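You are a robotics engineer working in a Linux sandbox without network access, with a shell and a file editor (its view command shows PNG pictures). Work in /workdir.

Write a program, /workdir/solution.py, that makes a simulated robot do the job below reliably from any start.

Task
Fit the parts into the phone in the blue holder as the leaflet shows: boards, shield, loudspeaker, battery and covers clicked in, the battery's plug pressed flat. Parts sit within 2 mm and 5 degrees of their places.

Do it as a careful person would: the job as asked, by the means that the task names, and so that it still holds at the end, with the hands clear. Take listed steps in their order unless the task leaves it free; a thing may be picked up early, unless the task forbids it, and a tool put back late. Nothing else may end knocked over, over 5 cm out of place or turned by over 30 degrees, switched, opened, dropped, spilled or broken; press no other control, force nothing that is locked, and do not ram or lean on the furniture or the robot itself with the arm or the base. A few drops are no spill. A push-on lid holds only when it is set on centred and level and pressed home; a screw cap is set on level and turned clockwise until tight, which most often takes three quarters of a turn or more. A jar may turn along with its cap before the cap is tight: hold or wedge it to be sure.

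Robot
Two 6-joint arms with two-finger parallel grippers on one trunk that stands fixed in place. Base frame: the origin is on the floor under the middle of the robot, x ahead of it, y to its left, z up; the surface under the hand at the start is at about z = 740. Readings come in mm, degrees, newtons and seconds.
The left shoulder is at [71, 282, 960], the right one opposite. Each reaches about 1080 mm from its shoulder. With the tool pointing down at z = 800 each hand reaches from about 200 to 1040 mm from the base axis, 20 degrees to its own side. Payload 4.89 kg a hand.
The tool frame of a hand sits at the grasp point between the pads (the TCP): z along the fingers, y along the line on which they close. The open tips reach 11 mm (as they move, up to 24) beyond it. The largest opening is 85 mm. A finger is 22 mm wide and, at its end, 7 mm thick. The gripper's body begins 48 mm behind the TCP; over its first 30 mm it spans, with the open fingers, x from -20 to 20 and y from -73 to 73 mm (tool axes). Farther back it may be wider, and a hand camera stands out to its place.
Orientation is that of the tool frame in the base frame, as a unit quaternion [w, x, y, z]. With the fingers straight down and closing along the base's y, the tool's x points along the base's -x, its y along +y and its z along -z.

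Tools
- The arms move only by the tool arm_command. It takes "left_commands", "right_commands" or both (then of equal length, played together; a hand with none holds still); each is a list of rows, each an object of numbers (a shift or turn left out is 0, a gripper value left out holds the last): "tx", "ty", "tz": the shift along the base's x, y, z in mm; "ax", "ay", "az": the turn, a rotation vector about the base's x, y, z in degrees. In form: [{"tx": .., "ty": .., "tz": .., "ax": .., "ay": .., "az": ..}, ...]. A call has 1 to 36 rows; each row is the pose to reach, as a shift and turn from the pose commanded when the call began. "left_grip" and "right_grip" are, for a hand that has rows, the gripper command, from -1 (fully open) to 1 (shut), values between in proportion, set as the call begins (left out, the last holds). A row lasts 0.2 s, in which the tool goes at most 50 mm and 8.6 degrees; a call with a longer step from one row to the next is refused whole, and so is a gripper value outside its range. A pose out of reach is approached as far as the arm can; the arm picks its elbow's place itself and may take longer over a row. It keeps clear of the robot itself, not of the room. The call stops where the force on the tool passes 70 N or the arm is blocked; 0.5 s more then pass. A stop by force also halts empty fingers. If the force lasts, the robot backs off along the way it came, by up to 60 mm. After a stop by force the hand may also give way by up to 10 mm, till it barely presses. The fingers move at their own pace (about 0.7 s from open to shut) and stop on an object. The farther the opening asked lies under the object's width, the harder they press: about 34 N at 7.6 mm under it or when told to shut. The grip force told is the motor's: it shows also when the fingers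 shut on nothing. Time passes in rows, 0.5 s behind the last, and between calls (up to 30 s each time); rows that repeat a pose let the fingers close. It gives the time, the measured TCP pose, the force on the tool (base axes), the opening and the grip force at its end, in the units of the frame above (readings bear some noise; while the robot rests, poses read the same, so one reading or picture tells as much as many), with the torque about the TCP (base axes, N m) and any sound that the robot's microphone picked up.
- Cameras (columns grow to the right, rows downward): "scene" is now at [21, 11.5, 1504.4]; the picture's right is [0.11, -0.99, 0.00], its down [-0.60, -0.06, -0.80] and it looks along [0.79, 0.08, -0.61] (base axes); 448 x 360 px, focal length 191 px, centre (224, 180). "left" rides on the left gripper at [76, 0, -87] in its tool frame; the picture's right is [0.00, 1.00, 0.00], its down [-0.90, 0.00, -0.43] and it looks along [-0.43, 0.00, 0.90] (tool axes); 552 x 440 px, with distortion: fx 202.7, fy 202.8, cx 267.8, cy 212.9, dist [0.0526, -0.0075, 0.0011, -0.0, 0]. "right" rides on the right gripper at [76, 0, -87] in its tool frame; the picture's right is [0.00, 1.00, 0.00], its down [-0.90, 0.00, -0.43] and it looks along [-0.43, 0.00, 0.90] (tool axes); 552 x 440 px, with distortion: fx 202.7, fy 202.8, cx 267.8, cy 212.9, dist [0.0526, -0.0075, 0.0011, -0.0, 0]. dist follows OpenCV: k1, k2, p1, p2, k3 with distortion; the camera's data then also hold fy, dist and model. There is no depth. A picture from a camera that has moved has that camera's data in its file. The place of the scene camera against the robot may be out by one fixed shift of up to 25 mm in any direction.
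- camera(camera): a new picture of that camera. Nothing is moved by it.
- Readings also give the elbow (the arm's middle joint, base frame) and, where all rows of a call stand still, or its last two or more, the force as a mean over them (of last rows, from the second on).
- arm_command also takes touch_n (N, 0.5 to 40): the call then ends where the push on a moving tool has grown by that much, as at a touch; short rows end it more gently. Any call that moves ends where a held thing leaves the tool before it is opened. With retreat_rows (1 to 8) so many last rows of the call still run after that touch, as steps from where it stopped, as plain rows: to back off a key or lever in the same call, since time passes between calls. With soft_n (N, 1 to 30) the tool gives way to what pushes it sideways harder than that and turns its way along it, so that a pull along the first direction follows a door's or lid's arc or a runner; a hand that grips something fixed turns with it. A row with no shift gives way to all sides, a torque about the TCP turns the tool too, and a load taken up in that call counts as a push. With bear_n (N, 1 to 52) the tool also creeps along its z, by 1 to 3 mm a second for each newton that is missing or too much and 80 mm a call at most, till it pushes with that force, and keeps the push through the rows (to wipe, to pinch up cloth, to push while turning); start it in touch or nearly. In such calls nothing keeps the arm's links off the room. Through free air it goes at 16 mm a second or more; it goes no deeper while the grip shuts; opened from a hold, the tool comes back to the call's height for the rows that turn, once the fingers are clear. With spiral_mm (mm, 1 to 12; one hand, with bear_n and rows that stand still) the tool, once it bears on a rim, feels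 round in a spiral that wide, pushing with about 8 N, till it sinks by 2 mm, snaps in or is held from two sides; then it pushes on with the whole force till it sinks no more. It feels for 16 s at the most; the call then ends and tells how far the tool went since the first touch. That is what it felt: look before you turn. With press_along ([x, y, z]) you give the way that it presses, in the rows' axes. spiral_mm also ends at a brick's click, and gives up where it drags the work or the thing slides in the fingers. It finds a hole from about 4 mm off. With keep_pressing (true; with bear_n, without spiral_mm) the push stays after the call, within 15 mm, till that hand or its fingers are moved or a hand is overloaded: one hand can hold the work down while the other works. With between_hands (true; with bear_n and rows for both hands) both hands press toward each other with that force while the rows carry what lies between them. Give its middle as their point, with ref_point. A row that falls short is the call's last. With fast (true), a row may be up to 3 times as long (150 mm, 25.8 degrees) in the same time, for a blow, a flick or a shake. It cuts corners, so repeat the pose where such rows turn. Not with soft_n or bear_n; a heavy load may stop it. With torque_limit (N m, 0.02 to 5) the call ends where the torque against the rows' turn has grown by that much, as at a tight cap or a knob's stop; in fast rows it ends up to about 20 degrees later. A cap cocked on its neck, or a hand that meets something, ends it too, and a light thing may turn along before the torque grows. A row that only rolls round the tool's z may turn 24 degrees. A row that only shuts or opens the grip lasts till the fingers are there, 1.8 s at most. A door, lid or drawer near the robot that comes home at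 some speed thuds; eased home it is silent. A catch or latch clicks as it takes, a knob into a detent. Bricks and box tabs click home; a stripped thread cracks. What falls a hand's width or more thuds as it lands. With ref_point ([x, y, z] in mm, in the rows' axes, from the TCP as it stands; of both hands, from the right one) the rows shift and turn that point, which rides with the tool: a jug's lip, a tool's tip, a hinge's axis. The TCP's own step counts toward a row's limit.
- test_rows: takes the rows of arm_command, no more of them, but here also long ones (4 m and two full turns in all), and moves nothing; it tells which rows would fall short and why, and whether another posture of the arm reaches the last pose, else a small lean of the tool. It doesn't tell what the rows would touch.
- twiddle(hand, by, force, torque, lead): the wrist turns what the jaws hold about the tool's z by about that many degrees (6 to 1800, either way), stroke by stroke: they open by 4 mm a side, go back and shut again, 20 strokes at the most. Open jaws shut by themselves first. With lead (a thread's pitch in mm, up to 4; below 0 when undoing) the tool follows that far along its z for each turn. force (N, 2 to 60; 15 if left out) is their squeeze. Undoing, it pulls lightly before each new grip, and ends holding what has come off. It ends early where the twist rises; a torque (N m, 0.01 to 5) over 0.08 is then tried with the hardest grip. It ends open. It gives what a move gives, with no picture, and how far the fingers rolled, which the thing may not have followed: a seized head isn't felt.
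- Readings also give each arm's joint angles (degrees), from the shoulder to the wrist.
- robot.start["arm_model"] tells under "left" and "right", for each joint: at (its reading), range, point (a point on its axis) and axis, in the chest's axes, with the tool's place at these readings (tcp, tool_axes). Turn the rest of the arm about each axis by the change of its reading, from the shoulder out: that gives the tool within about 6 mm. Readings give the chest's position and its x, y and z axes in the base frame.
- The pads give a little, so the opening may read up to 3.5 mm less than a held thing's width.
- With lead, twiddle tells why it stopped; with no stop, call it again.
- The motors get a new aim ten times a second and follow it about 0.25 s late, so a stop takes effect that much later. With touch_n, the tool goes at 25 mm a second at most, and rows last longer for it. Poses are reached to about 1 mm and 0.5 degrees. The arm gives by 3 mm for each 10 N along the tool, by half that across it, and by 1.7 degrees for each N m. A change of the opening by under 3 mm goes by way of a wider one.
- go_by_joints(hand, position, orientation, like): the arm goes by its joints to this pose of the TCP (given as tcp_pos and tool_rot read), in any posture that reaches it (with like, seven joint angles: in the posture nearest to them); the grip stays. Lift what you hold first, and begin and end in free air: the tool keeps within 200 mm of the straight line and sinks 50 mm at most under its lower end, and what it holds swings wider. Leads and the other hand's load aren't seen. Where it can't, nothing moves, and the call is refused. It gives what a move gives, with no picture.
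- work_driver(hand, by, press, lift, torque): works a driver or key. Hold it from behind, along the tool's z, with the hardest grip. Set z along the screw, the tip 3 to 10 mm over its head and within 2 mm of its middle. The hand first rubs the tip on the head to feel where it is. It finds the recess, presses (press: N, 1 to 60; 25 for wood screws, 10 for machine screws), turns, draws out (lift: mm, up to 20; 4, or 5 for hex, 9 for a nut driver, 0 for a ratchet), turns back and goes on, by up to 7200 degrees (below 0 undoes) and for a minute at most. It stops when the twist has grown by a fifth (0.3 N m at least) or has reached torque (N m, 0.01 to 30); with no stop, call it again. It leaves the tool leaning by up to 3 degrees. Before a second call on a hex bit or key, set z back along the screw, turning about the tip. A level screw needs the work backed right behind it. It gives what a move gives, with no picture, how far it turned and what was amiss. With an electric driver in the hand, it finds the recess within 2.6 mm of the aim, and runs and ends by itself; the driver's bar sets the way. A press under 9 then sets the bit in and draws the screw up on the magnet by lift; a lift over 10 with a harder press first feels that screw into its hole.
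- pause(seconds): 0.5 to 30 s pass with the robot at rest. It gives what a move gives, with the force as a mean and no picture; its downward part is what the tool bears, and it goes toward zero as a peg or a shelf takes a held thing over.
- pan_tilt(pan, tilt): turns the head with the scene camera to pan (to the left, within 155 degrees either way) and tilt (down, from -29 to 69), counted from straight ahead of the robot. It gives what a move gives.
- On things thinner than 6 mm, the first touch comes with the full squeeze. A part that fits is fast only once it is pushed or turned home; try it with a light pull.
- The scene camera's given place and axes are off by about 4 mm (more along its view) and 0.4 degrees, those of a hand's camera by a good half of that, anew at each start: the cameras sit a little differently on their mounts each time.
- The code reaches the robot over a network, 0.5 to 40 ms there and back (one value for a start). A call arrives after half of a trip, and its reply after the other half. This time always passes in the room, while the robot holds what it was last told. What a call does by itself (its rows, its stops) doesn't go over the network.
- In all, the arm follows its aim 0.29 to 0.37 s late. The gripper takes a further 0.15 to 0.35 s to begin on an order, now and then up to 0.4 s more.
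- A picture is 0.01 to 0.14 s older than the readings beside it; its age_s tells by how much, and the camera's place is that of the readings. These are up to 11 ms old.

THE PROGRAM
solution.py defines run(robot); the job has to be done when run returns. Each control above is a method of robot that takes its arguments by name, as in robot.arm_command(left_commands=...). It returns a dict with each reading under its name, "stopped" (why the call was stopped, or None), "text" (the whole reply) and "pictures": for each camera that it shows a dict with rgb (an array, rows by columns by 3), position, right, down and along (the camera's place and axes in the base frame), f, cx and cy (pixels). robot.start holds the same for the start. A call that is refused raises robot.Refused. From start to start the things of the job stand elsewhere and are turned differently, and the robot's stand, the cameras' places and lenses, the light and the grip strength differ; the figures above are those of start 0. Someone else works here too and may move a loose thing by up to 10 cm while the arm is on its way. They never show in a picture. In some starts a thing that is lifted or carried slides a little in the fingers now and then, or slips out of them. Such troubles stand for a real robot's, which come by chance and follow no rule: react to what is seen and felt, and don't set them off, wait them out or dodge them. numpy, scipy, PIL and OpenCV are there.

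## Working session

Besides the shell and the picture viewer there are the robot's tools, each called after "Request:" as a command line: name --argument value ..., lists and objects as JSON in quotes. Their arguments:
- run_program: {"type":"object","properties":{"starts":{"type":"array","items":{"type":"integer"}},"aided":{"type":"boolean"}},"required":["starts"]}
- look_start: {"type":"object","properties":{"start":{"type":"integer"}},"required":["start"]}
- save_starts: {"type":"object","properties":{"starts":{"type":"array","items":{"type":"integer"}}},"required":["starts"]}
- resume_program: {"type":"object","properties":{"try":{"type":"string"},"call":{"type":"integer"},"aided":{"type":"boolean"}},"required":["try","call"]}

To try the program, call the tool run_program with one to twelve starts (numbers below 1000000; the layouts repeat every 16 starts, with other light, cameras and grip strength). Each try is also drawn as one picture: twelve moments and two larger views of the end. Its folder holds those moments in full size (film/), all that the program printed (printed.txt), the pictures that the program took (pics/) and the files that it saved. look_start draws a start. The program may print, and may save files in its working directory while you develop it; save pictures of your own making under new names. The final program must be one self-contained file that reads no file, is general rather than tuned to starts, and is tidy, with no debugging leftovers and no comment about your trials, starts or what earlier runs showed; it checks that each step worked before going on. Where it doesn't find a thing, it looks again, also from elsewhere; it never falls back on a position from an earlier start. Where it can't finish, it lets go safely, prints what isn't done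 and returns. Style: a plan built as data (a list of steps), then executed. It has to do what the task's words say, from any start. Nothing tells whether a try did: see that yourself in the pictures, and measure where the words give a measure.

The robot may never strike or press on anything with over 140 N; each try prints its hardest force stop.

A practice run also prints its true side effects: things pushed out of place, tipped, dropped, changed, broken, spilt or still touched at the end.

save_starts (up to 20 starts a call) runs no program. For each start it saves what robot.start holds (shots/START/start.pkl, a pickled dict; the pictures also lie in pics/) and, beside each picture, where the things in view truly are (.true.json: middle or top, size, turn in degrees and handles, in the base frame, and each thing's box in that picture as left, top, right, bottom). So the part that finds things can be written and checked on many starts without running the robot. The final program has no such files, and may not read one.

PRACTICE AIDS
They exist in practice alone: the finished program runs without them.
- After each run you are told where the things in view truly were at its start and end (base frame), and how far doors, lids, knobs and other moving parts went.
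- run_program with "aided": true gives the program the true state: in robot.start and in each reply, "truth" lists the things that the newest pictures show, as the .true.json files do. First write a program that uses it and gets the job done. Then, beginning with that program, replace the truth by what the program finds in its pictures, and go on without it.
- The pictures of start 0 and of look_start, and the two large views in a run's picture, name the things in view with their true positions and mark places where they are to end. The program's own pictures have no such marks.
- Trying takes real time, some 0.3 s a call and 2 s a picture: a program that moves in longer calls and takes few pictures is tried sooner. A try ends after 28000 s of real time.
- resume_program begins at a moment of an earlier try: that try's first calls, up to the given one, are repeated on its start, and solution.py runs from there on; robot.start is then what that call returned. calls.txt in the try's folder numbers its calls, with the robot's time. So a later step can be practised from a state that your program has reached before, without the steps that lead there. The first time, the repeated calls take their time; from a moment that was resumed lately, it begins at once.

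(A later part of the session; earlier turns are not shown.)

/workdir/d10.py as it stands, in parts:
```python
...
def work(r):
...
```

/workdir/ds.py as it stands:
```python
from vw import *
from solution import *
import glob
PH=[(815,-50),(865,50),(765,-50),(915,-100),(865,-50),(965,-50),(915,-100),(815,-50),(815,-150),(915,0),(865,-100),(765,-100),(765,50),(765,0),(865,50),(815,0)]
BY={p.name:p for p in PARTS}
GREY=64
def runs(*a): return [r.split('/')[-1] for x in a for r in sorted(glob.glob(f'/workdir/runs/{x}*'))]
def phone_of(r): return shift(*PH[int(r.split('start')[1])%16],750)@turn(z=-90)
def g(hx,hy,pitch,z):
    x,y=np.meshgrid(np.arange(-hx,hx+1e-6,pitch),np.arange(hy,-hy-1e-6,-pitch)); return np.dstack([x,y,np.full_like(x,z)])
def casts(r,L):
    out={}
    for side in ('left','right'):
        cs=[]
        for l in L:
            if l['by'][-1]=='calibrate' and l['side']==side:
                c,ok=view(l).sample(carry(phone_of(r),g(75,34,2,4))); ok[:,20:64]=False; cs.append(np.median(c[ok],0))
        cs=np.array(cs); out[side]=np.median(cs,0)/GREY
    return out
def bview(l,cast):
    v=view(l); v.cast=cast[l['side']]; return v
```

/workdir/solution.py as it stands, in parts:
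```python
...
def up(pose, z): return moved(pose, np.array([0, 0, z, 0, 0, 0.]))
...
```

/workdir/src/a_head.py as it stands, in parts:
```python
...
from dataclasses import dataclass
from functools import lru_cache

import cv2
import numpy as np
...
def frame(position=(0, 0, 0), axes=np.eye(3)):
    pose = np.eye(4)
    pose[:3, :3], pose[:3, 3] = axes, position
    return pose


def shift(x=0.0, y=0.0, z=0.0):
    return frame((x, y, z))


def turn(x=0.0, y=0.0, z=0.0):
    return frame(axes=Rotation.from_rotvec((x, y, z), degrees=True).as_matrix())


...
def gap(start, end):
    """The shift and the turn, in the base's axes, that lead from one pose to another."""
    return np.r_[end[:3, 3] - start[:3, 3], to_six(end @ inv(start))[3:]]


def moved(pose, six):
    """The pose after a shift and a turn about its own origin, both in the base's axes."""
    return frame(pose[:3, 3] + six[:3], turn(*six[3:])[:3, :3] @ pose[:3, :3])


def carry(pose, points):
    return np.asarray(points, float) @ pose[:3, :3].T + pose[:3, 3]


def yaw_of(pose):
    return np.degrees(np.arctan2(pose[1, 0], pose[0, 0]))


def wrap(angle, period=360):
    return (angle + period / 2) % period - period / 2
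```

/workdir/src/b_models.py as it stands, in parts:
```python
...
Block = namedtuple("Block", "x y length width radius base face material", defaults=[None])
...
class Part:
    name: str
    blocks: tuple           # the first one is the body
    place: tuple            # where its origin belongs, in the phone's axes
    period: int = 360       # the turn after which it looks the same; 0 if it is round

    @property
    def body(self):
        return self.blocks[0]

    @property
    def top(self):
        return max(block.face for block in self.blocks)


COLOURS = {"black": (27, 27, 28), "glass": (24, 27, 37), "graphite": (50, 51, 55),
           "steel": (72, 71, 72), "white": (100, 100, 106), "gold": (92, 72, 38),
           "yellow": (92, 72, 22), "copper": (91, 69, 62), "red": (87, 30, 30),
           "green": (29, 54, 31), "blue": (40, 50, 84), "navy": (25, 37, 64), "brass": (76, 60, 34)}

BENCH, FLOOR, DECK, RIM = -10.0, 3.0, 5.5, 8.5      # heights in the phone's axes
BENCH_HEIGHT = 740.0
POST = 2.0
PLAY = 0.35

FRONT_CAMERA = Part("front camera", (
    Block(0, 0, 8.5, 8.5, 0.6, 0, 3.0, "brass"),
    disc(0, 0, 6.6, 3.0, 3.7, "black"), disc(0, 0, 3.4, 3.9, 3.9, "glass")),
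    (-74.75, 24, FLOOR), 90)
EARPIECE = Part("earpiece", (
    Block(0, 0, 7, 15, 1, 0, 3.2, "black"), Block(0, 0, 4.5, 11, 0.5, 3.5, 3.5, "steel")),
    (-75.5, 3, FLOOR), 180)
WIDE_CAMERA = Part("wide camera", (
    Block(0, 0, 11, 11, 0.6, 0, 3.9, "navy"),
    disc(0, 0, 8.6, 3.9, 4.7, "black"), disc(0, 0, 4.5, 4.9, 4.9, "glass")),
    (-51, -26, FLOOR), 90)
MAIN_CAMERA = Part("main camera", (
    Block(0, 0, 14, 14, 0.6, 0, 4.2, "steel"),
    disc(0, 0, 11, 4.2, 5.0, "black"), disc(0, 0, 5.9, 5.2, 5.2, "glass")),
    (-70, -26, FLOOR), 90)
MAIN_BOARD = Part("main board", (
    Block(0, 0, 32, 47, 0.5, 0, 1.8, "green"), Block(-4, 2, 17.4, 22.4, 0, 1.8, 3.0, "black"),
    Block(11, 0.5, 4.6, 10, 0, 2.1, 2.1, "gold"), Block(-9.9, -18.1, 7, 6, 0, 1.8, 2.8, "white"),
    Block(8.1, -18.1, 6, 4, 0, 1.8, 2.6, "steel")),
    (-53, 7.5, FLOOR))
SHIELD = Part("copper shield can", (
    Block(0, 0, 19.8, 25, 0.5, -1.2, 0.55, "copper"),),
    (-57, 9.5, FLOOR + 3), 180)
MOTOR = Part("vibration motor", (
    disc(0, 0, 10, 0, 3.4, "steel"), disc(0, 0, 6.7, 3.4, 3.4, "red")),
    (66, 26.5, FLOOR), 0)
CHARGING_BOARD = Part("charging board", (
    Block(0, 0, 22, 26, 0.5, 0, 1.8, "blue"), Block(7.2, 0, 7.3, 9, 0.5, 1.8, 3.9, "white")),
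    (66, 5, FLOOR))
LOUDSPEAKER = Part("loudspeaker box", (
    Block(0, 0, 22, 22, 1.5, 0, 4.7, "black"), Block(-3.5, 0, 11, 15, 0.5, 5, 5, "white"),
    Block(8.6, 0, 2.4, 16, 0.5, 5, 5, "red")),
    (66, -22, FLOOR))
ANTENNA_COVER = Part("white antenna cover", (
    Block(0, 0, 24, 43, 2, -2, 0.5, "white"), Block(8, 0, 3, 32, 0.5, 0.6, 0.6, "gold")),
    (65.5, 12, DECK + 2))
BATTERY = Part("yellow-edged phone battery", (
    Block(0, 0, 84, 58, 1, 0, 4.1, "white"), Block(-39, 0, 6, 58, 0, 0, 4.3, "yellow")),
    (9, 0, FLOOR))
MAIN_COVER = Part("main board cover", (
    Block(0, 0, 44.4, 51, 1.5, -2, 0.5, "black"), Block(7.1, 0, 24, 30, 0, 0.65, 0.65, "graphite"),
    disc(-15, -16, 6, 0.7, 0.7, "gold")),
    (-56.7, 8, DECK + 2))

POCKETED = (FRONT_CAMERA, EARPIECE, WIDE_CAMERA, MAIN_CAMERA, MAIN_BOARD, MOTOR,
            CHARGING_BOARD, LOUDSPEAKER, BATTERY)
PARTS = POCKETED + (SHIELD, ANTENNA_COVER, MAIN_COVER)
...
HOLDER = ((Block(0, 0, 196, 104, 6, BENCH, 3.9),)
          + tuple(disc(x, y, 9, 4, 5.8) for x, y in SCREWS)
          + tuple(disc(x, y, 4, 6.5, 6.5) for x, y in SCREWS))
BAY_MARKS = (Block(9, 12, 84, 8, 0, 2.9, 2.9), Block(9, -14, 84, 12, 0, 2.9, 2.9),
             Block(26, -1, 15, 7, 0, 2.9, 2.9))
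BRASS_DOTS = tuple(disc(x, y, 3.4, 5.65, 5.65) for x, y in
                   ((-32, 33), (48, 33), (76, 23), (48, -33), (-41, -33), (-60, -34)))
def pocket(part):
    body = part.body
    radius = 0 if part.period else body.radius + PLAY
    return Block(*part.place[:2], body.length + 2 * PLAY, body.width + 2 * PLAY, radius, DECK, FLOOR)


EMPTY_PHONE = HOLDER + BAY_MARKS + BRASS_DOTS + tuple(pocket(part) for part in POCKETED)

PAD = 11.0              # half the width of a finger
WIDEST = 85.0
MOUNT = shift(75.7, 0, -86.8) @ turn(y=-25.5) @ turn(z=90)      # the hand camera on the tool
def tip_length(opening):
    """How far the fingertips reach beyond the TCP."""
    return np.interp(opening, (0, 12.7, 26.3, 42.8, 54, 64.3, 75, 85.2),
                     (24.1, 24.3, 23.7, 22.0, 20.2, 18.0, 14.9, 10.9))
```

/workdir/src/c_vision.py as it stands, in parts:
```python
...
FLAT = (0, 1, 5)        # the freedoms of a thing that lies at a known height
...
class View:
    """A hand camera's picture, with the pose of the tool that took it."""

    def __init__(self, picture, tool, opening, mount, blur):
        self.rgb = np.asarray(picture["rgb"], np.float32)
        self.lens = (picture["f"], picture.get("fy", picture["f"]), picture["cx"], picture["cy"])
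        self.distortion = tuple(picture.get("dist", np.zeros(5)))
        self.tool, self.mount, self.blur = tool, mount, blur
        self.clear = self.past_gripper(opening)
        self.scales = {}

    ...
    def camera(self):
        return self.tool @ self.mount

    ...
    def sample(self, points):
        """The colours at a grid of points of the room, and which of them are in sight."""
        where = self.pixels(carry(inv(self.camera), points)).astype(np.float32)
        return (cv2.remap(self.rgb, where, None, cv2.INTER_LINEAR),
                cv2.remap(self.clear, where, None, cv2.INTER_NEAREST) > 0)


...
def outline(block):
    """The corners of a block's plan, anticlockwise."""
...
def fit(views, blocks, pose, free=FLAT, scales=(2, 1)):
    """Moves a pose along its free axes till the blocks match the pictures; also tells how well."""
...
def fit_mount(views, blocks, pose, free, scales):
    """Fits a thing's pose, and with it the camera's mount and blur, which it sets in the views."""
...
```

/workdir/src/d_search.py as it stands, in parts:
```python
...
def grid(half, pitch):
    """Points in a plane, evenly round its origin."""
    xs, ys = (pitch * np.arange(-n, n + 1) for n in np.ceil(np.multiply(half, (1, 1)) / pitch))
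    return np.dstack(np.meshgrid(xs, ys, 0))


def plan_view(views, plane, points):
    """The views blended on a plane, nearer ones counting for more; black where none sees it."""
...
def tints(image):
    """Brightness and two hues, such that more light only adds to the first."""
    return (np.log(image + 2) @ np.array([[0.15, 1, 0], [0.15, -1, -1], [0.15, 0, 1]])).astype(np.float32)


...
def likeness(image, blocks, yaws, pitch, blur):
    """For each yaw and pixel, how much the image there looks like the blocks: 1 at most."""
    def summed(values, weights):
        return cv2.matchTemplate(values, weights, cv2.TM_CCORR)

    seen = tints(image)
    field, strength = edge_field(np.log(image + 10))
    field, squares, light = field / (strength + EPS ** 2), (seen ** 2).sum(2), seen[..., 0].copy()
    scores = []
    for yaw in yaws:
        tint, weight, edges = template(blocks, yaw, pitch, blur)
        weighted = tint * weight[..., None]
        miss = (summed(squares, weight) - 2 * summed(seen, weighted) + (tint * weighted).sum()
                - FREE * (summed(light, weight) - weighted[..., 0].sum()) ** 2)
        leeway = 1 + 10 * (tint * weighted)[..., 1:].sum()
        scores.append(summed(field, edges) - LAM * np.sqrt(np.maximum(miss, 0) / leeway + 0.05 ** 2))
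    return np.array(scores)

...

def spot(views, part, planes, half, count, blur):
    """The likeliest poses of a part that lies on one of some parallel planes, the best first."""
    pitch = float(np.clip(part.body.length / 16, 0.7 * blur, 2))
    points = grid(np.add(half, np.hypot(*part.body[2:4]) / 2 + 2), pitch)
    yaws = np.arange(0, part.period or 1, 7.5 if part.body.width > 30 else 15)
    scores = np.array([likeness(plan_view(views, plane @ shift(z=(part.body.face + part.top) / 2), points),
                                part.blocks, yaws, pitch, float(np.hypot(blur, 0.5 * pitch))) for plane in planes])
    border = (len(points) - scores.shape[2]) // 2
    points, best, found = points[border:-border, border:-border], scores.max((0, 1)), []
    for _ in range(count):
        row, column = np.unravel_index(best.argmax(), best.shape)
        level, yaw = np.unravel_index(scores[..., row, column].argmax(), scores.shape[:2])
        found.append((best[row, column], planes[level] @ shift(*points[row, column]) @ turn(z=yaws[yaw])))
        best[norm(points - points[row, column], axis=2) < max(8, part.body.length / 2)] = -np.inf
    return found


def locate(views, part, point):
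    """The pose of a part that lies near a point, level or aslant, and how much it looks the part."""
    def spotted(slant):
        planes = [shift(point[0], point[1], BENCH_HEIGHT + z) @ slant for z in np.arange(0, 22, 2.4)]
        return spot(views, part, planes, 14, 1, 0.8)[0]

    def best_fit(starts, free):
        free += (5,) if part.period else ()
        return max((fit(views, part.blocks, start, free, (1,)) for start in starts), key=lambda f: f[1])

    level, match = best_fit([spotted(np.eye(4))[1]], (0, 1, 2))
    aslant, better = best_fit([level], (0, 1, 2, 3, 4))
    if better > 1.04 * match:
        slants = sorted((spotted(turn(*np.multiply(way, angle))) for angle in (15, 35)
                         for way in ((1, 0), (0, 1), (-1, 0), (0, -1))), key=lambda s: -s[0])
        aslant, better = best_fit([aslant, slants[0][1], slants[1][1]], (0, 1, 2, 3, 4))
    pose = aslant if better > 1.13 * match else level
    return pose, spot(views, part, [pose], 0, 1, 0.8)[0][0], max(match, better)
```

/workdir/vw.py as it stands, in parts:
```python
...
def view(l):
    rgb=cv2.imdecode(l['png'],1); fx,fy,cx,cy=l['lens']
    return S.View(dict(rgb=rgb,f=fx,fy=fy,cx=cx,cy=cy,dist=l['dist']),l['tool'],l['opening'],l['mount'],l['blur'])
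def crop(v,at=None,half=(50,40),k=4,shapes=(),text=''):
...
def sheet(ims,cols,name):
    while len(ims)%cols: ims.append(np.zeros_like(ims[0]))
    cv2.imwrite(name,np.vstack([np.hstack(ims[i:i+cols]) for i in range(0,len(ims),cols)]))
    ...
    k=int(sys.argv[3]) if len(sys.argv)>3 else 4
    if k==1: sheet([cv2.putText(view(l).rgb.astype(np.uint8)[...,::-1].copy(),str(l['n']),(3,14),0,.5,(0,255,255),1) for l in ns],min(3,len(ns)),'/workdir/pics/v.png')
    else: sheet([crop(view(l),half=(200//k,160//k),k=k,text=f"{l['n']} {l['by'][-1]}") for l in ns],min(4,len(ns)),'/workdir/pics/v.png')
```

```bash
cd /workdir && mkdir -p old && cp -r src old/src1 && python3 - <<'EOF'
s=open('src/a_head.py').read()
s=s.replace("from functools import lru_cache\n","from functools import lru_cache\nfrom itertools import product\n")
s=s.replace('''def carry(pose, points):''','''def up(pose, height):
    return shift(z=height) @ pose


def carry(pose, points):''')
s=s.replace('''def wrap(''','''def tilt_of(pose):
    return np.degrees(np.arccos(np.clip(pose[2, 2], -1, 1)))


def wrap(''')
open('src/a_head.py','w').write(s)

s=open('src/b_models.py').read()
s=s.replace('''    period: int = 360       # the turn after which it looks the same; 0 if it is round
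''','''    period: int = 360       # the turn after which it looks the same; 0 if it is round
    clicks: bool = True
''')
for a in ('24, FLOOR), 90','3, FLOOR), 180','(-51, -26, FLOOR), 90','(-70, -26, FLOOR), 90','26.5, FLOOR), 0'): 
    assert a in s; s=s.replace(a+')',a+', clicks=False)')
s=s.replace("(65.5, 12, DECK + 2)","(65.8, 12, DECK + 2)").replace("(-56.7, 8, DECK + 2)","(-56.9, 8, DECK + 2)")
s=s.replace('''EMPTY_PHONE = HOLDER + BAY_MARKS + BRASS_DOTS + tuple(pocket(part) for part in POCKETED)
''','''POCKETS = tuple(pocket(part) for part in POCKETED)
EMPTY_PHONE = HOLDER + BAY_MARKS + BRASS_DOTS + POCKETS
SHELL = (Block(0, 0, 164, 76, 8, 0, RIM), Block(0, 0, 160, 72, 6, RIM, DECK))
RAISED_PLUG = Block(-47, 8, 11, 8, 0, 0, 14)        # in the battery's axes
''')
open('src/b_models.py','w').write(s)

s=open('src/c_vision.py').read()
s=s.replace("def __init__(self, picture, tool, opening, mount, blur):","def __init__(self, picture, tool, opening, mount, blur, cast=1.0):").replace("self.tool, self.mount, self.blur = tool, mount, blur","self.tool, self.mount, self.blur, self.cast = tool, mount, blur, cast")
open('src/c_vision.py','w').write(s)

s=open('src/d_search.py').read()
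s=s.replace("[[0.15, 1, 0], [0.15, -1, -1], [0.15, 0, 1]]","[[0.18, 1, 0], [0.18, -1, -1], [0.18, 0, 1]]").replace("EPS ** 2","0.04 ** 2")
a=s.index("        miss = (summed"); b=s.index("def spot")
s=s[:a]+'''        power, brightness = (tint * weighted).sum(), weighted[..., 0].sum()
        miss = (summed(squares, weight) - 2 * summed(seen, weighted) + power
                - 0.7 * (summed(light, weight) - brightness) ** 2)
        leeway = 1 + 30 * (power - brightness ** 2)
        scores.append(summed(field, edges) - 3 * np.sqrt(np.maximum(miss, 0) / leeway + 0.03 ** 2))
    return np.array(scores)


'''+s[b:]
s=s.replace("    return pose, spot(views, part, [pose], 0, 1, 0.8)[0][0], max(match, better)","    return spot(views, part, [pose], 0, 1, 0.8)[0][0], pose")
s=s.replace("The pose of a part that lies near a point, level or aslant, and how much it looks the part.","Finds a part that lies near a point, level or aslant: its likeness and its pose.")
s+='''

def patches(views, plane, half, belongs):
    """The rectangles round the larger patches of some colour on a plane: pose, length and width."""
    points = grid(half, 2)
    mask = belongs(*plan_view(views, plane, points).transpose(2, 0, 1)).astype(np.uint8)
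    mask = cv2.morphologyEx(mask, cv2.MORPH_OPEN, np.ones((3, 3), np.uint8))
    for contour in cv2.findContours(mask, cv2.RETR_EXTERNAL, cv2.CHAIN_APPROX_SIMPLE)[0]:
        corners = points[contour[:, 0, 1], contour[:, 0, 0], :2].astype(np.float32)
        middle, sides, angle = cv2.minAreaRect(corners)
        if min(sides) > 60:
            yield plane @ shift(*middle) @ turn(z=angle + 90 * (sides[0] < sides[1])), max(sides), min(sides)
'''
open('src/d_search.py','w').write(s)
EOF
cat > src/e_arm.py <<'EOF'


# ---------------------------------------------------------------- the hands

ARM_SPAN = 803.0        # shoulder to wrist, with the elbow still a little bent
STEEPEST = 42           # the lean at which the hand camera still clears the bench
CLEAR_HEIGHT = BENCH_HEIGHT + 33        # fingertips at this height pass over the work
ROW_KEYS = ("tx", "ty", "tz", "ax", "ay", "az")


class Trouble(Exception):
    """A step did not work out."""


def pointing(lean=0.0):
    """The tool's turn with the fingers down, closing along y and leaning out along x."""
    return turn(y=180 - lean)


@lru_cache(maxsize=None)
def finger_points(opening, stroke=0):
    """Points on the ends and backs of the fingers while they open by a stroke, in the tool's axes."""
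    across = np.linspace(-PAD - 0.3, PAD + 0.3, 13)
    section = [(y, 0) for y in np.linspace(0, 7.5 + stroke / 2, 7)] + [(9.5 + stroke / 2, 7), (12 + stroke / 2, 14)]
    return np.array([(x, side * (opening / 2 + y), tip_length(opening) - back)
                     for x, side, (y, back) in product(across, (-1, 1), section)])


class Hand:
    def __init__(self, robot, side):
        self.robot, self.side, self.reply = robot, side, robot.start
        self.outward = 1 if side == "left" else -1
        self.root = np.add(robot.start["chest position"], robot.start["arm_model"][side]["point"][0])
        self.aim = self.pose
        self.mount, self.blur, self.cast = MOUNT, 1.0, 1.0
        self.camera_offsets, self.sounds = [], ""

    def reading(self, name):
        return np.array(self.reply[f"{self.side}_{name}"], float)

    @property
    def pose(self):
        w, x, y, z = self.reading("tool_rot")
        return frame(self.reading("tcp_pos"), Rotation.from_quat((x, y, z, w)).as_matrix())

    @property
    def opening(self):
        return float(self.reading("grip_width"))

    @property
    def holding(self):
        return self.opening > 2 and self.reading("gripper_force") > 1.5

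    def stretch(self, pose):
        """The distance from shoulder to wrist that a pose of the tool asks for."""
        wrist = pose[:3, 3] - 242 * pose[:3, 2] - self.root
        swing = np.arctan2(wrist[1], wrist[0]) + self.outward * np.arcsin(min(1, 134 / norm(wrist[:2])))
        hinge = np.array([-np.sin(swing), np.cos(swing), 0])
        link = np.cross(pose[:3, 2], hinge)
        wrist -= 100 * link / norm(link)
        return norm(wrist - hinge * (wrist @ hinge))

    def reaches(self, pose):
        """Whether the tool can get to a pose from above, with its camera not on the far side."""
        return (pose[0, 0] < 0.2 and -0.4 < -pose[2, 0] < np.sin(np.radians(STEEPEST + 1))
                and max(self.stretch(pose), self.stretch(up(pose, 25))) < ARM_SPAN)

    def over(self, site, opening, least_lean=0):
        """The pose that has the near corners of the fingertips at a site, leaning as reach demands."""
        for lean in range(least_lean, STEEPEST + 1, 2):
            pose = site @ pointing(lean) @ shift(-PAD, 0, -tip_length(opening))
            if self.reaches(pose):
                return pose
        return None

    def towards(self, site, opening, least_lean=0, spin=0):
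        """A pose to look from: over a site, or as near to it as the arm gets with a slight lean."""
        for back in range(0, 500, 4):
            pose = (site @ shift(-back) @ pointing(least_lean + min(back, 48) / 2) @ turn(z=spin)
                    @ shift(0, 0, -tip_length(opening)))
            if self.stretch(pose) < ARM_SPAN:
                return pose
        raise Trouble("a place to look from is out of reach")

    def play(self, poses, opening=None, **options):
        """Runs through poses, one a row. Tells whether a touch that was asked for ended them."""
        if opening is not None:
            options[f"{self.side}_grip"] = float(np.clip(1 - 2 * opening / WIDEST, -1, 1))
        for first in range(0, len(poses), 36):
            batch = poses[first:first + 36]
            rows = [dict(zip(ROW_KEYS, map(float, gap(self.aim, pose)))) for pose in batch]
            self.reply = self.robot.arm_command(**{f"{self.side}_commands": rows}, **options)
            self.sounds += self.reply.get("heard") or ""
            stopped = self.reply["stopped"] or ""
            if "as was asked" in stopped:
                way = gap(self.aim, batch[-1])
                done = gap(self.aim, self.pose)[:3] @ way[:3] / (way[:3] @ way[:3] + 1e-9)
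                self.aim = moved(self.aim, way * done)
                return True
            if stopped or "out of reach" in self.reply["text"]:
                self.aim = self.pose
                raise Trouble(stopped.split(";")[0] or "a pose was out of reach")
            self.aim = batch[-1]
        return False

    def move(self, *stops, step=35.0, rest=0, **options):
        """Goes through poses in straight lines, then rests for some rows."""
        poses = []
        for start, end in zip((self.aim,) + stops, stops):
            way = gap(start, end)
            rows = int(max(1, np.ceil(norm(way[:3]) / step), np.ceil(norm(way[3:]) / 8)))
            poses += [moved(start, way * (i + 1) / rows) for i in range(rows)]
        return self.play(poses + [stops[-1]] * rest, **options)

    def travel(self, pose, opening, rest=3):
        """Takes the empty hand to a pose, over the top of the work."""
        def raised(tool):
            return up(tool, max(0, CLEAR_HEIGHT - carry(tool, finger_points(0))[:, 2].min()))

        if norm(gap(self.aim, raised(self.aim))) > 1:
            self.move(raised(self.aim), step=10)
        self.move(raised(pose), pose, opening=opening, rest=rest)

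    def touch(self, pose, force=2.0):
        """Goes slowly towards a pose. Tells whether it met something on the way."""
        return self.move(pose, step=0.7, touch_n=force)

    def set_opening(self, opening, rest=4):
        self.play([self.aim] * rest, opening)

    def settle(self, target, tolerance, hop=(1.5, 1.5, 2)):
        """Brings the fingertips exactly to a pose. The joints stick at small steps, so it hops there."""
        tip, aim = (0, 0, tip_length(self.opening)), target
        for tries in range(15):
            miss = carry(target, tip) - carry(self.pose, tip)
            if np.all(np.abs(miss) <= np.add(tolerance, 0.02 * tries)):
                return
            aim = shift(*np.clip(0.15 * miss, -0.15, 0.15)) @ aim
            self.play([shift(*hop) @ aim, aim, aim])

    def park(self):
        rise = float(np.clip(BENCH_HEIGHT + 180 - self.aim[2, 3], 0, 140))
        self.move(shift(-0.1 * rise, 0, 0.3 * rise) @ self.aim, shift(-0.6 * rise, 0, rise) @ self.aim,
                  shift(540, 440 * self.outward, BENCH_HEIGHT + 250) @ pointing(), step=45)

    def look(self):
        """Takes a picture. The tool's pose is the mean of its reading and of the camera's."""
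        picture = self.robot.camera(camera=self.side)["pictures"][self.side]
        axes = Rotation.from_matrix(np.c_[picture["right"], picture["down"], picture["along"]])
        apart = gap(self.pose, frame(picture["position"], axes.as_matrix()) @ inv(MOUNT))
        self.camera_offsets.append(apart[:3].copy())
        apart[:3] -= np.median(self.camera_offsets, 0)
        return View(picture, moved(self.pose, apart / 2), self.opening, self.mount, self.blur, self.cast)

    def look_from(self, pose, opening=WIDEST):
        self.travel(pose, opening)
        return self.look()
EOF
cat > src/f_plan.py <<'EOF'


# ---------------------------------------------------------------- choosing grips and ways

class Relief:
    """The heights of things on the bench, one for each square millimetre."""
    ORIGIN = (300, -700)

    def __init__(self, things):
        self.heights = np.full((1400, 900), BENCH_HEIGHT, np.float32)
        for pose, blocks in things:
            for block in blocks:
                corners = self.cells(carry(pose, np.insert(outline(block), 2, block.face, 1)))
                cv2.fillConvexPoly(self.heights, corners, float(pose[2, 3] + block.face))

    def cells(self, points):
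        return np.clip(np.round(points[..., :2] - self.ORIGIN), 0, (899, 1399)).astype(np.int32)

    def under(self, points, values=None):
        cells = self.cells(points)
        return (self.heights if values is None else values)[cells[..., 1], cells[..., 0]]

    def rise(self, points):
        """How far points have to rise to be clear of everything."""
        return float((self.under(points) - points[..., 2]).max())

    def way(self, start, end, corners, part):
        """Of the ways round some corners, the one with the least under it: its corner and height."""
        def highest(heights, deep, wide):
            return cv2.dilate(heights, np.ones((int(wide), int(deep)), np.uint8))

        def cost(points):
            return self.under(points, clutter).mean() * norm(points[-1] - points[0])

        deep, wide = part.body.width + 4, part.body.length + 24
        steps_beside, steps_ahead = (np.float32(np.abs(slope) > 1) for slope in np.gradient(self.heights))
        clutter = highest(steps_beside, deep, wide) + 0.3 * highest(steps_ahead, deep, wide) + 0.05
        legs = min((np.linspace([start, corner], [corner, end], 100, axis=1) for corner in corners),
                   key=lambda pair: cost(pair[0]) + cost(pair[1]))
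        return legs[1, 0], float(self.under(legs, highest(self.heights, deep + 40, wide + 20)).max())


Grip = namedtuple("Grip", "tool span depth cost")       # the tool's pose is in the part's axes
Grasp = namedtuple("Grasp", "hand grip rise goal")      # the goal is where it can take the part
ROOM = 6                # how much wider than a part the fingers are as they come down


@lru_cache(maxsize=None)
def grips(part):
    """The ways to hold a part by two opposite sides, each with the turn of those sides."""
    body, found = part.body, []
    depth = min(body.face - body.base + 1, 3.9)
    for side in range(0, 360, 90 if part.period else 30):
        span, width = (body.width, body.length) if side % 180 == 90 else (body.length, body.width)
        for lean, aside in product(range(-40, 61, 2), (0, -0.16, 0.16, -0.32, 0.32) if width > 20 else (0,)):
            near = 1 if lean >= 0 else -1
            corner = aside * width - near * min(PAD, 0.6 / max(np.tan(np.radians(abs(lean))), 1e-6))
            tool = (turn(z=side) @ shift(0, corner, body.face - depth) @ turn(z=90)
                    @ pointing(lean) @ shift(-near * PAD, 0, -tip_length(span)))
            found.append((side, Grip(tool, span, depth, abs(lean) / 20 + 5 * abs(aside))))
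    return found


def best_grasp(hands, part, pose, home, spare, relief):
    """The best way to take a part home, or else to a spare place from which that can be done."""
    choices = []
    for side, grip in grips(part):
        tool = pose @ grip.tool
        rise = relief.rise(carry(tool, finger_points(grip.span + 2, ROOM - 2)))
        if grip.depth - rise < 1.4:
            continue
        cost = grip.cost + 4 * max(0, rise - 1.1) + 10 * abs(tool[2, 1])
        for rank, hand in enumerate(hands):
            if side % (part.period or 1) == 0:
                choices.append((cost + 0.3 * rank + tool[0, 0], hand, grip, rise, home, [side]))
            choices.append((cost + 0.3 * rank + 5, hand, grip, rise, spare, sorted(range(-180, 180, 15), key=abs)))
    for _, hand, grip, rise, site, yaws in sorted(choices, key=lambda choice: choice[0]):
        if hand.reaches(pose @ grip.tool):
            for yaw in yaws:
                if hand.reaches(site @ turn(z=yaw) @ grip.tool):
                    return Grasp(hand, grip, rise, site @ turn(z=yaw))
    return None
EOF
cat > src/g_job.py <<'EOF'


# ---------------------------------------------------------------- the job

SURE, LIKELY = 0.2, 0.08        # likenesses
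LOOKOUTS = ((760, 0), (850, -60), (650, 0), (760, 250), (760, -250))
STATIONS = ((-50, -30), (20, 70), (-70, 170), (-60, 290), (40, 210))    # ahead of and beside the phone
CALIBRATION = ((0, 0, 70), (-75, 0, 30), (-25, 22, 35), (25, 0, 30), (75, 0, 30))   # spin, lean, height


def freedoms(part):
    return FLAT if part.period else (0, 1)


class Job:
    def __init__(self, robot):
        self.hands = [Hand(robot, "left"), Hand(robot, "right")]
        self.hand = None
        self.holder = self.phone = None
        self.overview = {}      # each hand's newest views of the bench
        self.stands = []        # the parts boards and their posts
        self.loose = {}         # where each part that is still to be fitted was last seen
        self.fitted = []

    def use(self, hand):
        """Makes a hand the one at work, with the other one out of the way."""
        if hand is not self.hand:
            self.hand = None
            next(other for other in self.hands if other is not hand).park()
            hand.move(shift(660, 100 * hand.outward, BENCH_HEIGHT + 190) @ pointing(), step=45)
            self.hand = hand
        return hand

    def hands_for(self, point):
        """Both hands, the one on the side of a point first; over the phone, the one at work."""
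        aside = point[1] - self.holder[1, 3]
        return sorted(self.hands, key=lambda hand: -hand.outward * aside - 220 * (hand is self.hand))

    def reach_over(self, site, opening, least_lean=0):
        """Takes a hand that gets to a site, and tells its pose there."""
        for hand in self.hands_for(site[:3, 3]):
            pose = hand.over(site, opening, least_lean)
            if pose is not None:
                self.use(hand)
                return pose
        raise Trouble("it is out of reach")

    def home(self, part):
        return self.phone @ shift(*part.place)

    def offset(self, part, pose):
        """How far a part is from its place: along the phone's x, y and z, and in its turn."""
        seen = inv(self.home(part)) @ pose
        return np.r_[seen[:3, 3], wrap(yaw_of(seen), part.period) if part.period else 0]

    def relief(self, without):
        things = self.stands + [(self.holder, HOLDER), (self.phone, SHELL + POCKETS)]
        things += [(self.home(part), part.blocks) for part in self.fitted]
        things += [(pose, part.blocks) for part, pose in self.loose.items() if part is not without]
        if BATTERY in self.loose:
            things.append((self.loose[BATTERY], (RAISED_PLUG,)))
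        return Relief(things)

    # ------------------------------------------------------------ looking

    def find_phone(self):
        hand = self.use(self.hands[0])
        for x, y in LOOKOUTS:
            view = hand.look_from(hand.towards(shift(x, y, BENCH_HEIGHT + 200), WIDEST, 15))
            for pose, length, width in patches([view], shift(x, y, BENCH_HEIGHT - BENCH), 350,
                                               lambda red, green, blue: (blue > 1.4 * red) & (blue > green)):
                if abs(length - HOLDER[0].length) < 25 and abs(width - HOLDER[0].width) < 25:
                    self.holder = fit([view], HOLDER, pose, scales=(4, 2))[0]
                    return
        raise Trouble("the blue holder is not in sight")

    def calibrate(self, side):
        """Measures the phone, and on it the mount, the sharpness and the colours of a hand's camera."""
        hand = self.use(next(hand for hand in self.hands if hand.side == side))
        middle = self.holder[:3, 3] + (0, 25 * hand.outward, 0)
        site = shift(*middle) @ turn(z=np.degrees(np.arctan2(*(middle - hand.root)[1::-1])) / 2)
        views = [hand.look_from(hand.towards(site @ shift(30, 0, height), WIDEST, lean, spin))
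                 for spin, lean, height in CALIBRATION]
        pose, _ = fit_mount(views, HOLDER, self.holder, FLAT, (4, 2))
        pose, _ = max((fit(views, EMPTY_PHONE, pose @ turn(z=yaw), scales=(2,)) for yaw in (0, 180)),
                      key=lambda found: found[1])
        pose, match = fit_mount(views, EMPTY_PHONE, pose, FLAT, (2, 1))
        if match < 0.8:
            raise Trouble("the holder does not show an empty phone")
        self.holder = self.phone = pose if self.phone is None else moved(pose, gap(pose, self.phone) / 2)
        hand.mount, hand.blur = views[0].mount, views[0].blur
        ends = carry(pose, np.hstack([grid((14, 34), 2) + (x, 0, 4) for x in (-60, -48, 64)]))
        hand.cast = np.median(np.vstack([colours[seen] for colours, seen in
                                         (view.sample(ends) for view in views)]), 0) / GREY
        self.survey(hand)

    def survey(self, hand, ahead=0, aside=0):
        self.use(hand)
        sites = [shift(*self.holder[:3, 3]) @ shift(x + ahead, (y + aside) * hand.outward, 100) for x, y in STATIONS]
        self.overview[hand] = [hand.look_from(hand.towards(site, WIDEST)) for site in sites]

    def candidates(self, part, views, levels):
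        """The poses at which a part seems to lie, leaving out those of other parts."""
        others = [self.home(other) for other in self.fitted if other is not part]
        others += [pose for other, pose in self.loose.items() if other is not part]
        planes = [shift(*self.holder[:3, 3]) @ shift(-60, 0, level) for level in levels]
        return [pose for score, pose in spot(views, part, planes, (180, 380), 4, 1.2)
                if score > -0.1 and all(norm(gap(other, pose)[:2]) > 3 for other in others)]

    def find_parts(self):
        views = sum(self.overview.values(), [])
        boards = patches(views, shift(*self.holder[:3, 3]) @ shift(-60, 0, BOARD), (220, 400),
                         lambda red, green, blue: (blue > 0.85 * red) & (red > 0.87 * blue) & (green > 0.9 * GREY))
        self.stands = [(pose, (Block(0, 0, length, width, 0, 0, 0),)) for pose, length, width in boards
                       if 150 < width and length < 240]
        for part in PARTS:
            for pose in self.candidates(part, views, (POST,))[:1]:
                self.loose[part] = pose
                self.stands.append((pose, (Block(0, 0, part.body.length - 4, part.body.width - 4, 0, 0, 0),)))

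    def inspect(self, part, point):
        """Looks closely, from two sides, for a part near a point: its likeness and its pose."""
        opening, aside = min(WIDEST, part.body.length + 40), point[1] - self.holder[1, 3]
        site = shift(point[0] - 8, point[1], BENCH_HEIGHT + 40)
        above = self.reach_over(site, opening)
        inward = -np.sign(aside) if abs(aside) > 110 else self.hand.outward
        beside = self.hand.towards(site @ shift(11, 70 * inward, 5), opening)
        views = [self.hand.look_from(pose, opening) for pose in (beside, above)]
        if abs(aside) < 80 and abs(point[0] - self.holder[0, 3]) < 40:
            self.follow_phone(views)
        score, pose = locate(views, part, point)
        levels = np.array([self.holder[2, 3] + POST, self.relief(part).under(pose[:3, 3]) - part.body.base])
        on_board = abs(aside) > 100 and abs(levels[0] - pose[2, 3]) < 2
        drop = levels[0 if on_board else 1] - pose[2, 3]
        if tilt_of(pose) < 0.1 and abs(drop) < (2 if on_board else 1.4):
            pose = fit(views, part.blocks, up(pose, drop), freedoms(part), (1,))[0]
        return score, pose

    def follow_phone(self, views):
        """The phone lies loose in its holder; this notices if it has shifted there."""
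        marks = BRASS_DOTS + tuple(pocket(part) for part in POCKETED if part not in self.fitted) + BAY_MARKS
        if LOUDSPEAKER not in self.fitted:
            pose, match = fit(views, marks, self.phone, scales=(1,))
            if match > 0.8 and norm(gap(self.phone, pose)) > 1:
                self.phone = pose

    def find(self, part):
        """Looks for a part where it was last seen, then all over the bench."""
        if part in self.loose:
            score, pose = self.inspect(part, self.loose.pop(part)[:3, 3])
            if score > LIKELY:
                return pose
        first, second = sorted(self.hands, key=lambda hand: hand is not self.hand)
        best = (LIKELY, None)
        for hand, ahead, aside in ((first, 0, 0), (first, -50, -40), (second, 0, 0)):
            self.survey(hand, ahead, aside)
            for guess in self.candidates(part, self.overview[hand], (BENCH, BOARD, 0, DECK)):
                if any(hand.over(shift(*guess[:3, 3]), WIDEST) is not None for hand in self.hands):
                    best = max(best, self.inspect(part, guess[:3, 3]), key=lambda found: found[0])
                if best[0] > SURE:
                    return best[1]
        if best[1] is None:
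            raise Trouble("it is not in sight")
        return best[1]

    def in_hand(self, part, held):
        """Looks how a part sits between the pads, which centre and square it."""
        view = self.hand.look()
        found = [fit([view], part.blocks, view.tool @ held @ shift(*along), (0, 1), (1,))
                 for along in np.outer((0, -2.5, 2.5), np.cross(held[1, :3], (0, 0, 1)))]
        pose, match = max(found, key=lambda f: f[1] + 0.15 * (f is found[0]))
        if not self.hand.holding or match < 0.5:
            raise Trouble("it is not in the fingers")
        return frame((inv(view.tool) @ pose)[:3, 3] * (1, 0, 1), held[:3, :3]), view

    # ------------------------------------------------------------ handling

    def pick(self, part, pose, grasp):
        """Takes a part up. Returns its pose in the tool's axes."""
        hand, grip = self.use(grasp.hand), grasp.grip
        opening, grounded = min(WIDEST, grip.span + ROOM), grasp.rise > -0.5
        hand.travel(up(pose @ grip.tool, 14), opening, rest=2)
        for _ in range(4):
            target = up(pose @ grip.tool, max(0, grasp.rise))
            hand.move(up(target, 5.5), step=4, rest=1)
            hand.settle(up(target, 5.5), (1, 0.3, 1) if opening - grip.span < 3 else (1, 0.8, 1.5))
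            view = hand.look()
            if spot([view], part, [pose], 0, 1, 0.8)[0][0] < -0.1:
                raise Trouble("it is no longer there")
            touched = hand.touch(up(target, -3 * grounded))
            if not touched or gap(target, hand.pose)[2] < 1.3:
                break
            pose = fit([view], part.blocks, pose, freedoms(part), (1,))[0]
        else:
            raise Trouble("the fingers do not get down beside it")
        if touched:
            hand.move(up(hand.aim, -1))
        elif opening - grip.span > 3:
            hand.settle(target, (1.2, 1.2, 0.4), hop=(0.7, 0.7, 2))
            hand.set_opening(grip.span + 2, rest=2)
        hand.set_opening(grip.span - (8 if part is BATTERY else 2.5))
        held = frame((inv(hand.pose) @ pose)[:3, 3] * (1, 0, 1), inv(grip.tool)[:3, :3])
        if not hand.holding:
            raise Trouble("the fingers closed on nothing")
        hand.move(up(hand.aim, max(10, self.holder[2, 3] + 14 - pose[2, 3])), step=6, rest=2)
        return self.in_hand(part, held)[0]

    def put(self, part, held, grasp):
        """Carries a part low over the clearest ground, and lets it go just over its goal."""
        hand, span = self.hand, grasp.grip.span
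        del self.loose[part]
        relief = self.relief(part)
        underside = carry(held, grid(np.divide(part.body[2:4], 2) + 1, 2).reshape(-1, 3) + (0, 0, part.body.base - 0.5))
        load = np.r_[finger_points(span, 6), underside]

        def at_height(tool, height):
            return up(tool, height - carry(tool, load)[:, 2].min())

        def release_pose(goal):
            tool = goal @ inv(held)
            return up(tool, relief.rise(carry(tool, load)) + 0.7)

        start, end = (hand.aim @ held)[:3, 3], grasp.goal[:3, 3]
        corners = [end] + list(self.holder[:3, 3] + grid((40, 200), 20).reshape(-1, 3) - (120, 0, 0))
        corner, highest = relief.way(start, end, corners, part)
        release = release_pose(grasp.goal)
        hand.move(*(at_height(tool, highest + 5) for tool in (hand.aim, shift(*corner - end) @ release, release)),
                  step=25, rest=3)
        self.loose[part] = grasp.goal
        now, view = self.in_hand(part, held)
        held = now if norm(gap(held, now)) > 1.2 else moved(held, gap(held, now) / 2)
        seen, match = fit([view], HOLDER, self.holder, scales=(1,))
        drift = gap(grasp.goal, seen @ inv(self.holder) @ grasp.goal)
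        release = release_pose(moved(grasp.goal, drift / 2) if match > 0.8 and norm(drift) < 1.5 else grasp.goal)
        hand.move(release, step=3, rest=1)
        hand.settle(release, (0.3, 0.3, 0.6))
        hand.sounds = ""
        hand.set_opening(min(WIDEST, span + 4))
        hand.move(up(hand.aim, 8), step=4)

    def press(self, part, offset):
        """Presses a part that lies at its place down with the shut fingertips. Tells if it is home."""
        middle = self.home(part) @ shift(3 * (part is CHARGING_BOARD), 0, part.top)
        seated = self.reach_over(middle @ turn(z=90), 0, 20)
        hand = self.hand

        def height():
            return gap(seated, hand.pose)[2]

        def is_home():
            return "snap" in hand.sounds if part.clicks else height() < 0.7

        askew = norm(offset[:2]) > 1.5 or abs(offset[3]) > 4.5
        start = middle @ shift(*offset[:2]) @ turn(z=offset[3]) @ inv(middle) @ seated if askew else seated
        hand.travel(up(start, 16), 0)
        hand.move(up(start, 7), step=4, rest=1)
        hand.settle(up(start, 7), (0.8, 0.6, 2))
        if not hand.touch(up(start, -3)):
            raise Trouble("there is nothing to press")
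        pressed = up(seated, height() - 3)
        hand.move(up(hand.aim, -3), pressed, step=1, rest=2)
        if not is_home() and part.clicks:
            hand.move(up(pressed, -5), pressed, step=1.5, rest=1)
        if not is_home():
            ring = [shift(radius * np.cos(i * np.pi / 4), radius * np.sin(i * np.pi / 4), 0.5) @ pressed
                    for i, radius in enumerate(np.r_[np.linspace(0.5, 1.8, 16), np.linspace(1.8, 0, 4)])]
            hand.move(*ring, up(pressed, -8 if part.clicks else -2), step=1.5, rest=2)
            askew = True
        done = is_home() and (part.clicks or not askew and height() > -0.9)
        hand.move(up(hand.aim, gap(hand.aim, hand.pose)[2] + 10), step=3)
        return done

    def let_go(self):
        """Sets down whatever the hand at work holds, and lifts the fingers away."""
        hand = self.hand
        if hand is None:
            return
        if hand.holding:
            hand.touch(up(hand.aim, -40))
            hand.set_opening(min(WIDEST, hand.opening + 6))
        hand.move(up(hand.aim, 10), step=4)

    # ------------------------------------------------------------ the steps

    def fit_part(self, part):
        """Looks where a part lies and does what that calls for, till the part is home."""
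        presses, reason = 0, "it does not go into its place"
        for _ in range(14):
            pose = self.loose[part] = self.find(part)
            offset = self.offset(part, pose)
            try:
                if norm(offset[:2]) < 3.5 and abs(offset[3]) < 20 and presses < 3:
                    presses += 1
                    if self.press(part, offset):
                        del self.loose[part]
                        self.fitted.append(part)
                        return
                    continue
                presses = 0
                spare = self.holder @ shift(0, -130, BENCH - part.body.base)
                grasp = best_grasp(self.hands_for(pose[:3, 3]), part, pose, self.home(part), spare, self.relief(part))
                if grasp is None:
                    raise Trouble("it lies where the fingers cannot get at it")
                self.put(part, self.pick(part, pose, grasp), grasp)
            except Trouble as trouble:
                reason = str(trouble)
                print(f"The {part.name}: {reason}. Looking again.")
                self.let_go()
        raise Trouble(reason)

    def press_plug(self):
        """Follows the plug's arc down with the shut fingertips, then feels that it lies flat."""
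        def site(angle):
            return self.phone @ shift(-31, 7.5, 7.5) @ turn(y=angle) @ shift(-12) @ turn(y=-angle) @ turn(z=90)

        flat = self.reach_over(site(0), 0, 20)
        arc = [site(angle) @ inv(site(0)) @ flat for angle in range(70, -1, -10)]
        for push in (5, 8, 12):
            self.hand.travel(up(arc[0], 8), 0, rest=4)
            self.hand.move(*arc, up(flat, -push), step=1.5, rest=3)
            height = gap(flat, self.hand.pose)[2]
            self.hand.move(up(flat, 14), step=3)
            if height < 0.2:
                return
        raise Trouble("it does not go flat")

    def clear_hands(self):
        if self.hand is not None:
            self.hand.park()
        self.hand = None


Step = namedtuple("Step", "words action arguments", defaults=[()])


def fitting(*parts):
    return [Step(f"fit the {part.name}", Job.fit_part, (part,)) for part in parts]


PLAN = [
    Step("find the phone", Job.find_phone),
    Step("measure the phone with the left camera", Job.calibrate, ("left",)),
    Step("measure the phone with the right camera", Job.calibrate, ("right",)),
    Step("find the parts", Job.find_parts),
    *fitting(FRONT_CAMERA, EARPIECE, WIDE_CAMERA, MAIN_CAMERA, MAIN_BOARD, SHIELD,
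             MOTOR, CHARGING_BOARD, LOUDSPEAKER, ANTENNA_COVER, BATTERY),
    Step("press the battery's plug flat", Job.press_plug),
    *fitting(MAIN_COVER),
]


def run(robot):
    job = Job(robot)
    for number, step in enumerate(PLAN):
        try:
            step.action(job, *step.arguments)
        except (Trouble, robot.Refused) as trouble:
            print(f"Could not {step.words}: {trouble}.")
            print("Not done: " + "; ".join(left.words for left in PLAN[number:]) + ".")
            break
    else:
        print("All parts are fitted and the plug is flat.")
    try:
        job.let_go()
        job.clear_hands()
    except (Trouble, robot.Refused) as trouble:
        print(f"Could not take the hand away: {trouble}.")
EOF
python3 - <<'EOF'
s=open('/workdir/src/b_models.py').read()
s=s.replace('''BENCH, FLOOR, DECK, RIM = -10.0, 3.0, 5.5, 8.5      # heights in the phone's axes
BENCH_HEIGHT = 740.0
POST = 2.0
''','''GREY = 64               # the phone's frame, on the same scale

BENCH_HEIGHT = 740.0
BENCH, BOARD, POST = -10.0, -5.0, 2.0               # heights in the phone's axes
FLOOR, DECK, RIM = 3.0, 5.5, 8.5
''').replace('34)}\n\nGREY','34)}\nGREY')
open('/workdir/src/b_models.py','w').write(s)
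EOF
cat > src/z_debug.py <<'EOF'


import pickle, time, traceback
np.set_printoptions(precision=2, suppress=True, linewidth=200)
cv2.setNumThreads(1)
LOG = []; TRUTH = {}; CALLS = []; EVENTS = []; STATE = {}
class Spy:
    def __init__(s, r):
        s.r = r; s.start = r.start; s.Refused = r.Refused; s.n = 0; s.note(r.start); STATE['spy'] = s
    def note(s, rep):
        for t in rep.get('truth') or []: TRUTH[t['name']] = t
    def __getattr__(s, name):
        def call(**k):
            rep = getattr(s.r, name)(**k); s.n += 1; s.note(rep)
            ex = [l.split('; the commanded')[0] for l in rep['text'].split('\n') if not l.startswith(('clock', 'left_', 'right_', 'chest', 'head', 'left joints', 'right joints', 'truth', 'taken')) and 'changed by as much' not in l and 'stops so far' not in l]
            if ex: print('   #', s.n, ex)
            CALLS.append((s.n, name, k, {a: b for a, b in rep.items() if a not in ('pictures', 'truth', 'text')}))
            return rep
        return call
_look = Hand.look
def look(s):
    v = _look(s)
    LOG.append(dict(n=s.robot.n, side=s.side, png=cv2.imencode('.png', v.rgb.astype(np.uint8))[1], lens=v.lens, dist=v.distortion, tool=v.tool, opening=s.opening, mount=v.mount, blur=v.blur, cast=v.cast,
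                    by=[f.name for f in traceback.extract_stack()[:-1] if f.name not in ('look_from', 'wrapped', '<listcomp>')][-3:], truth=dict(TRUTH), notes={}))
    v.notes = LOG[-1]['notes']
    return v
Hand.look = look
def tr(part):
    t = TRUTH.get(part.name)
    return '' if not t else f"T{t['centre']} {t['yaw']} tilt {t['tilt']} {t['foot_top_z']}".replace('.0', '')
def P(pose): return f"{pose[:3, 3].round(1)} {yaw_of(pose):.1f} tilt {tilt_of(pose):.0f}"
def ev(kind, part, text, **k):
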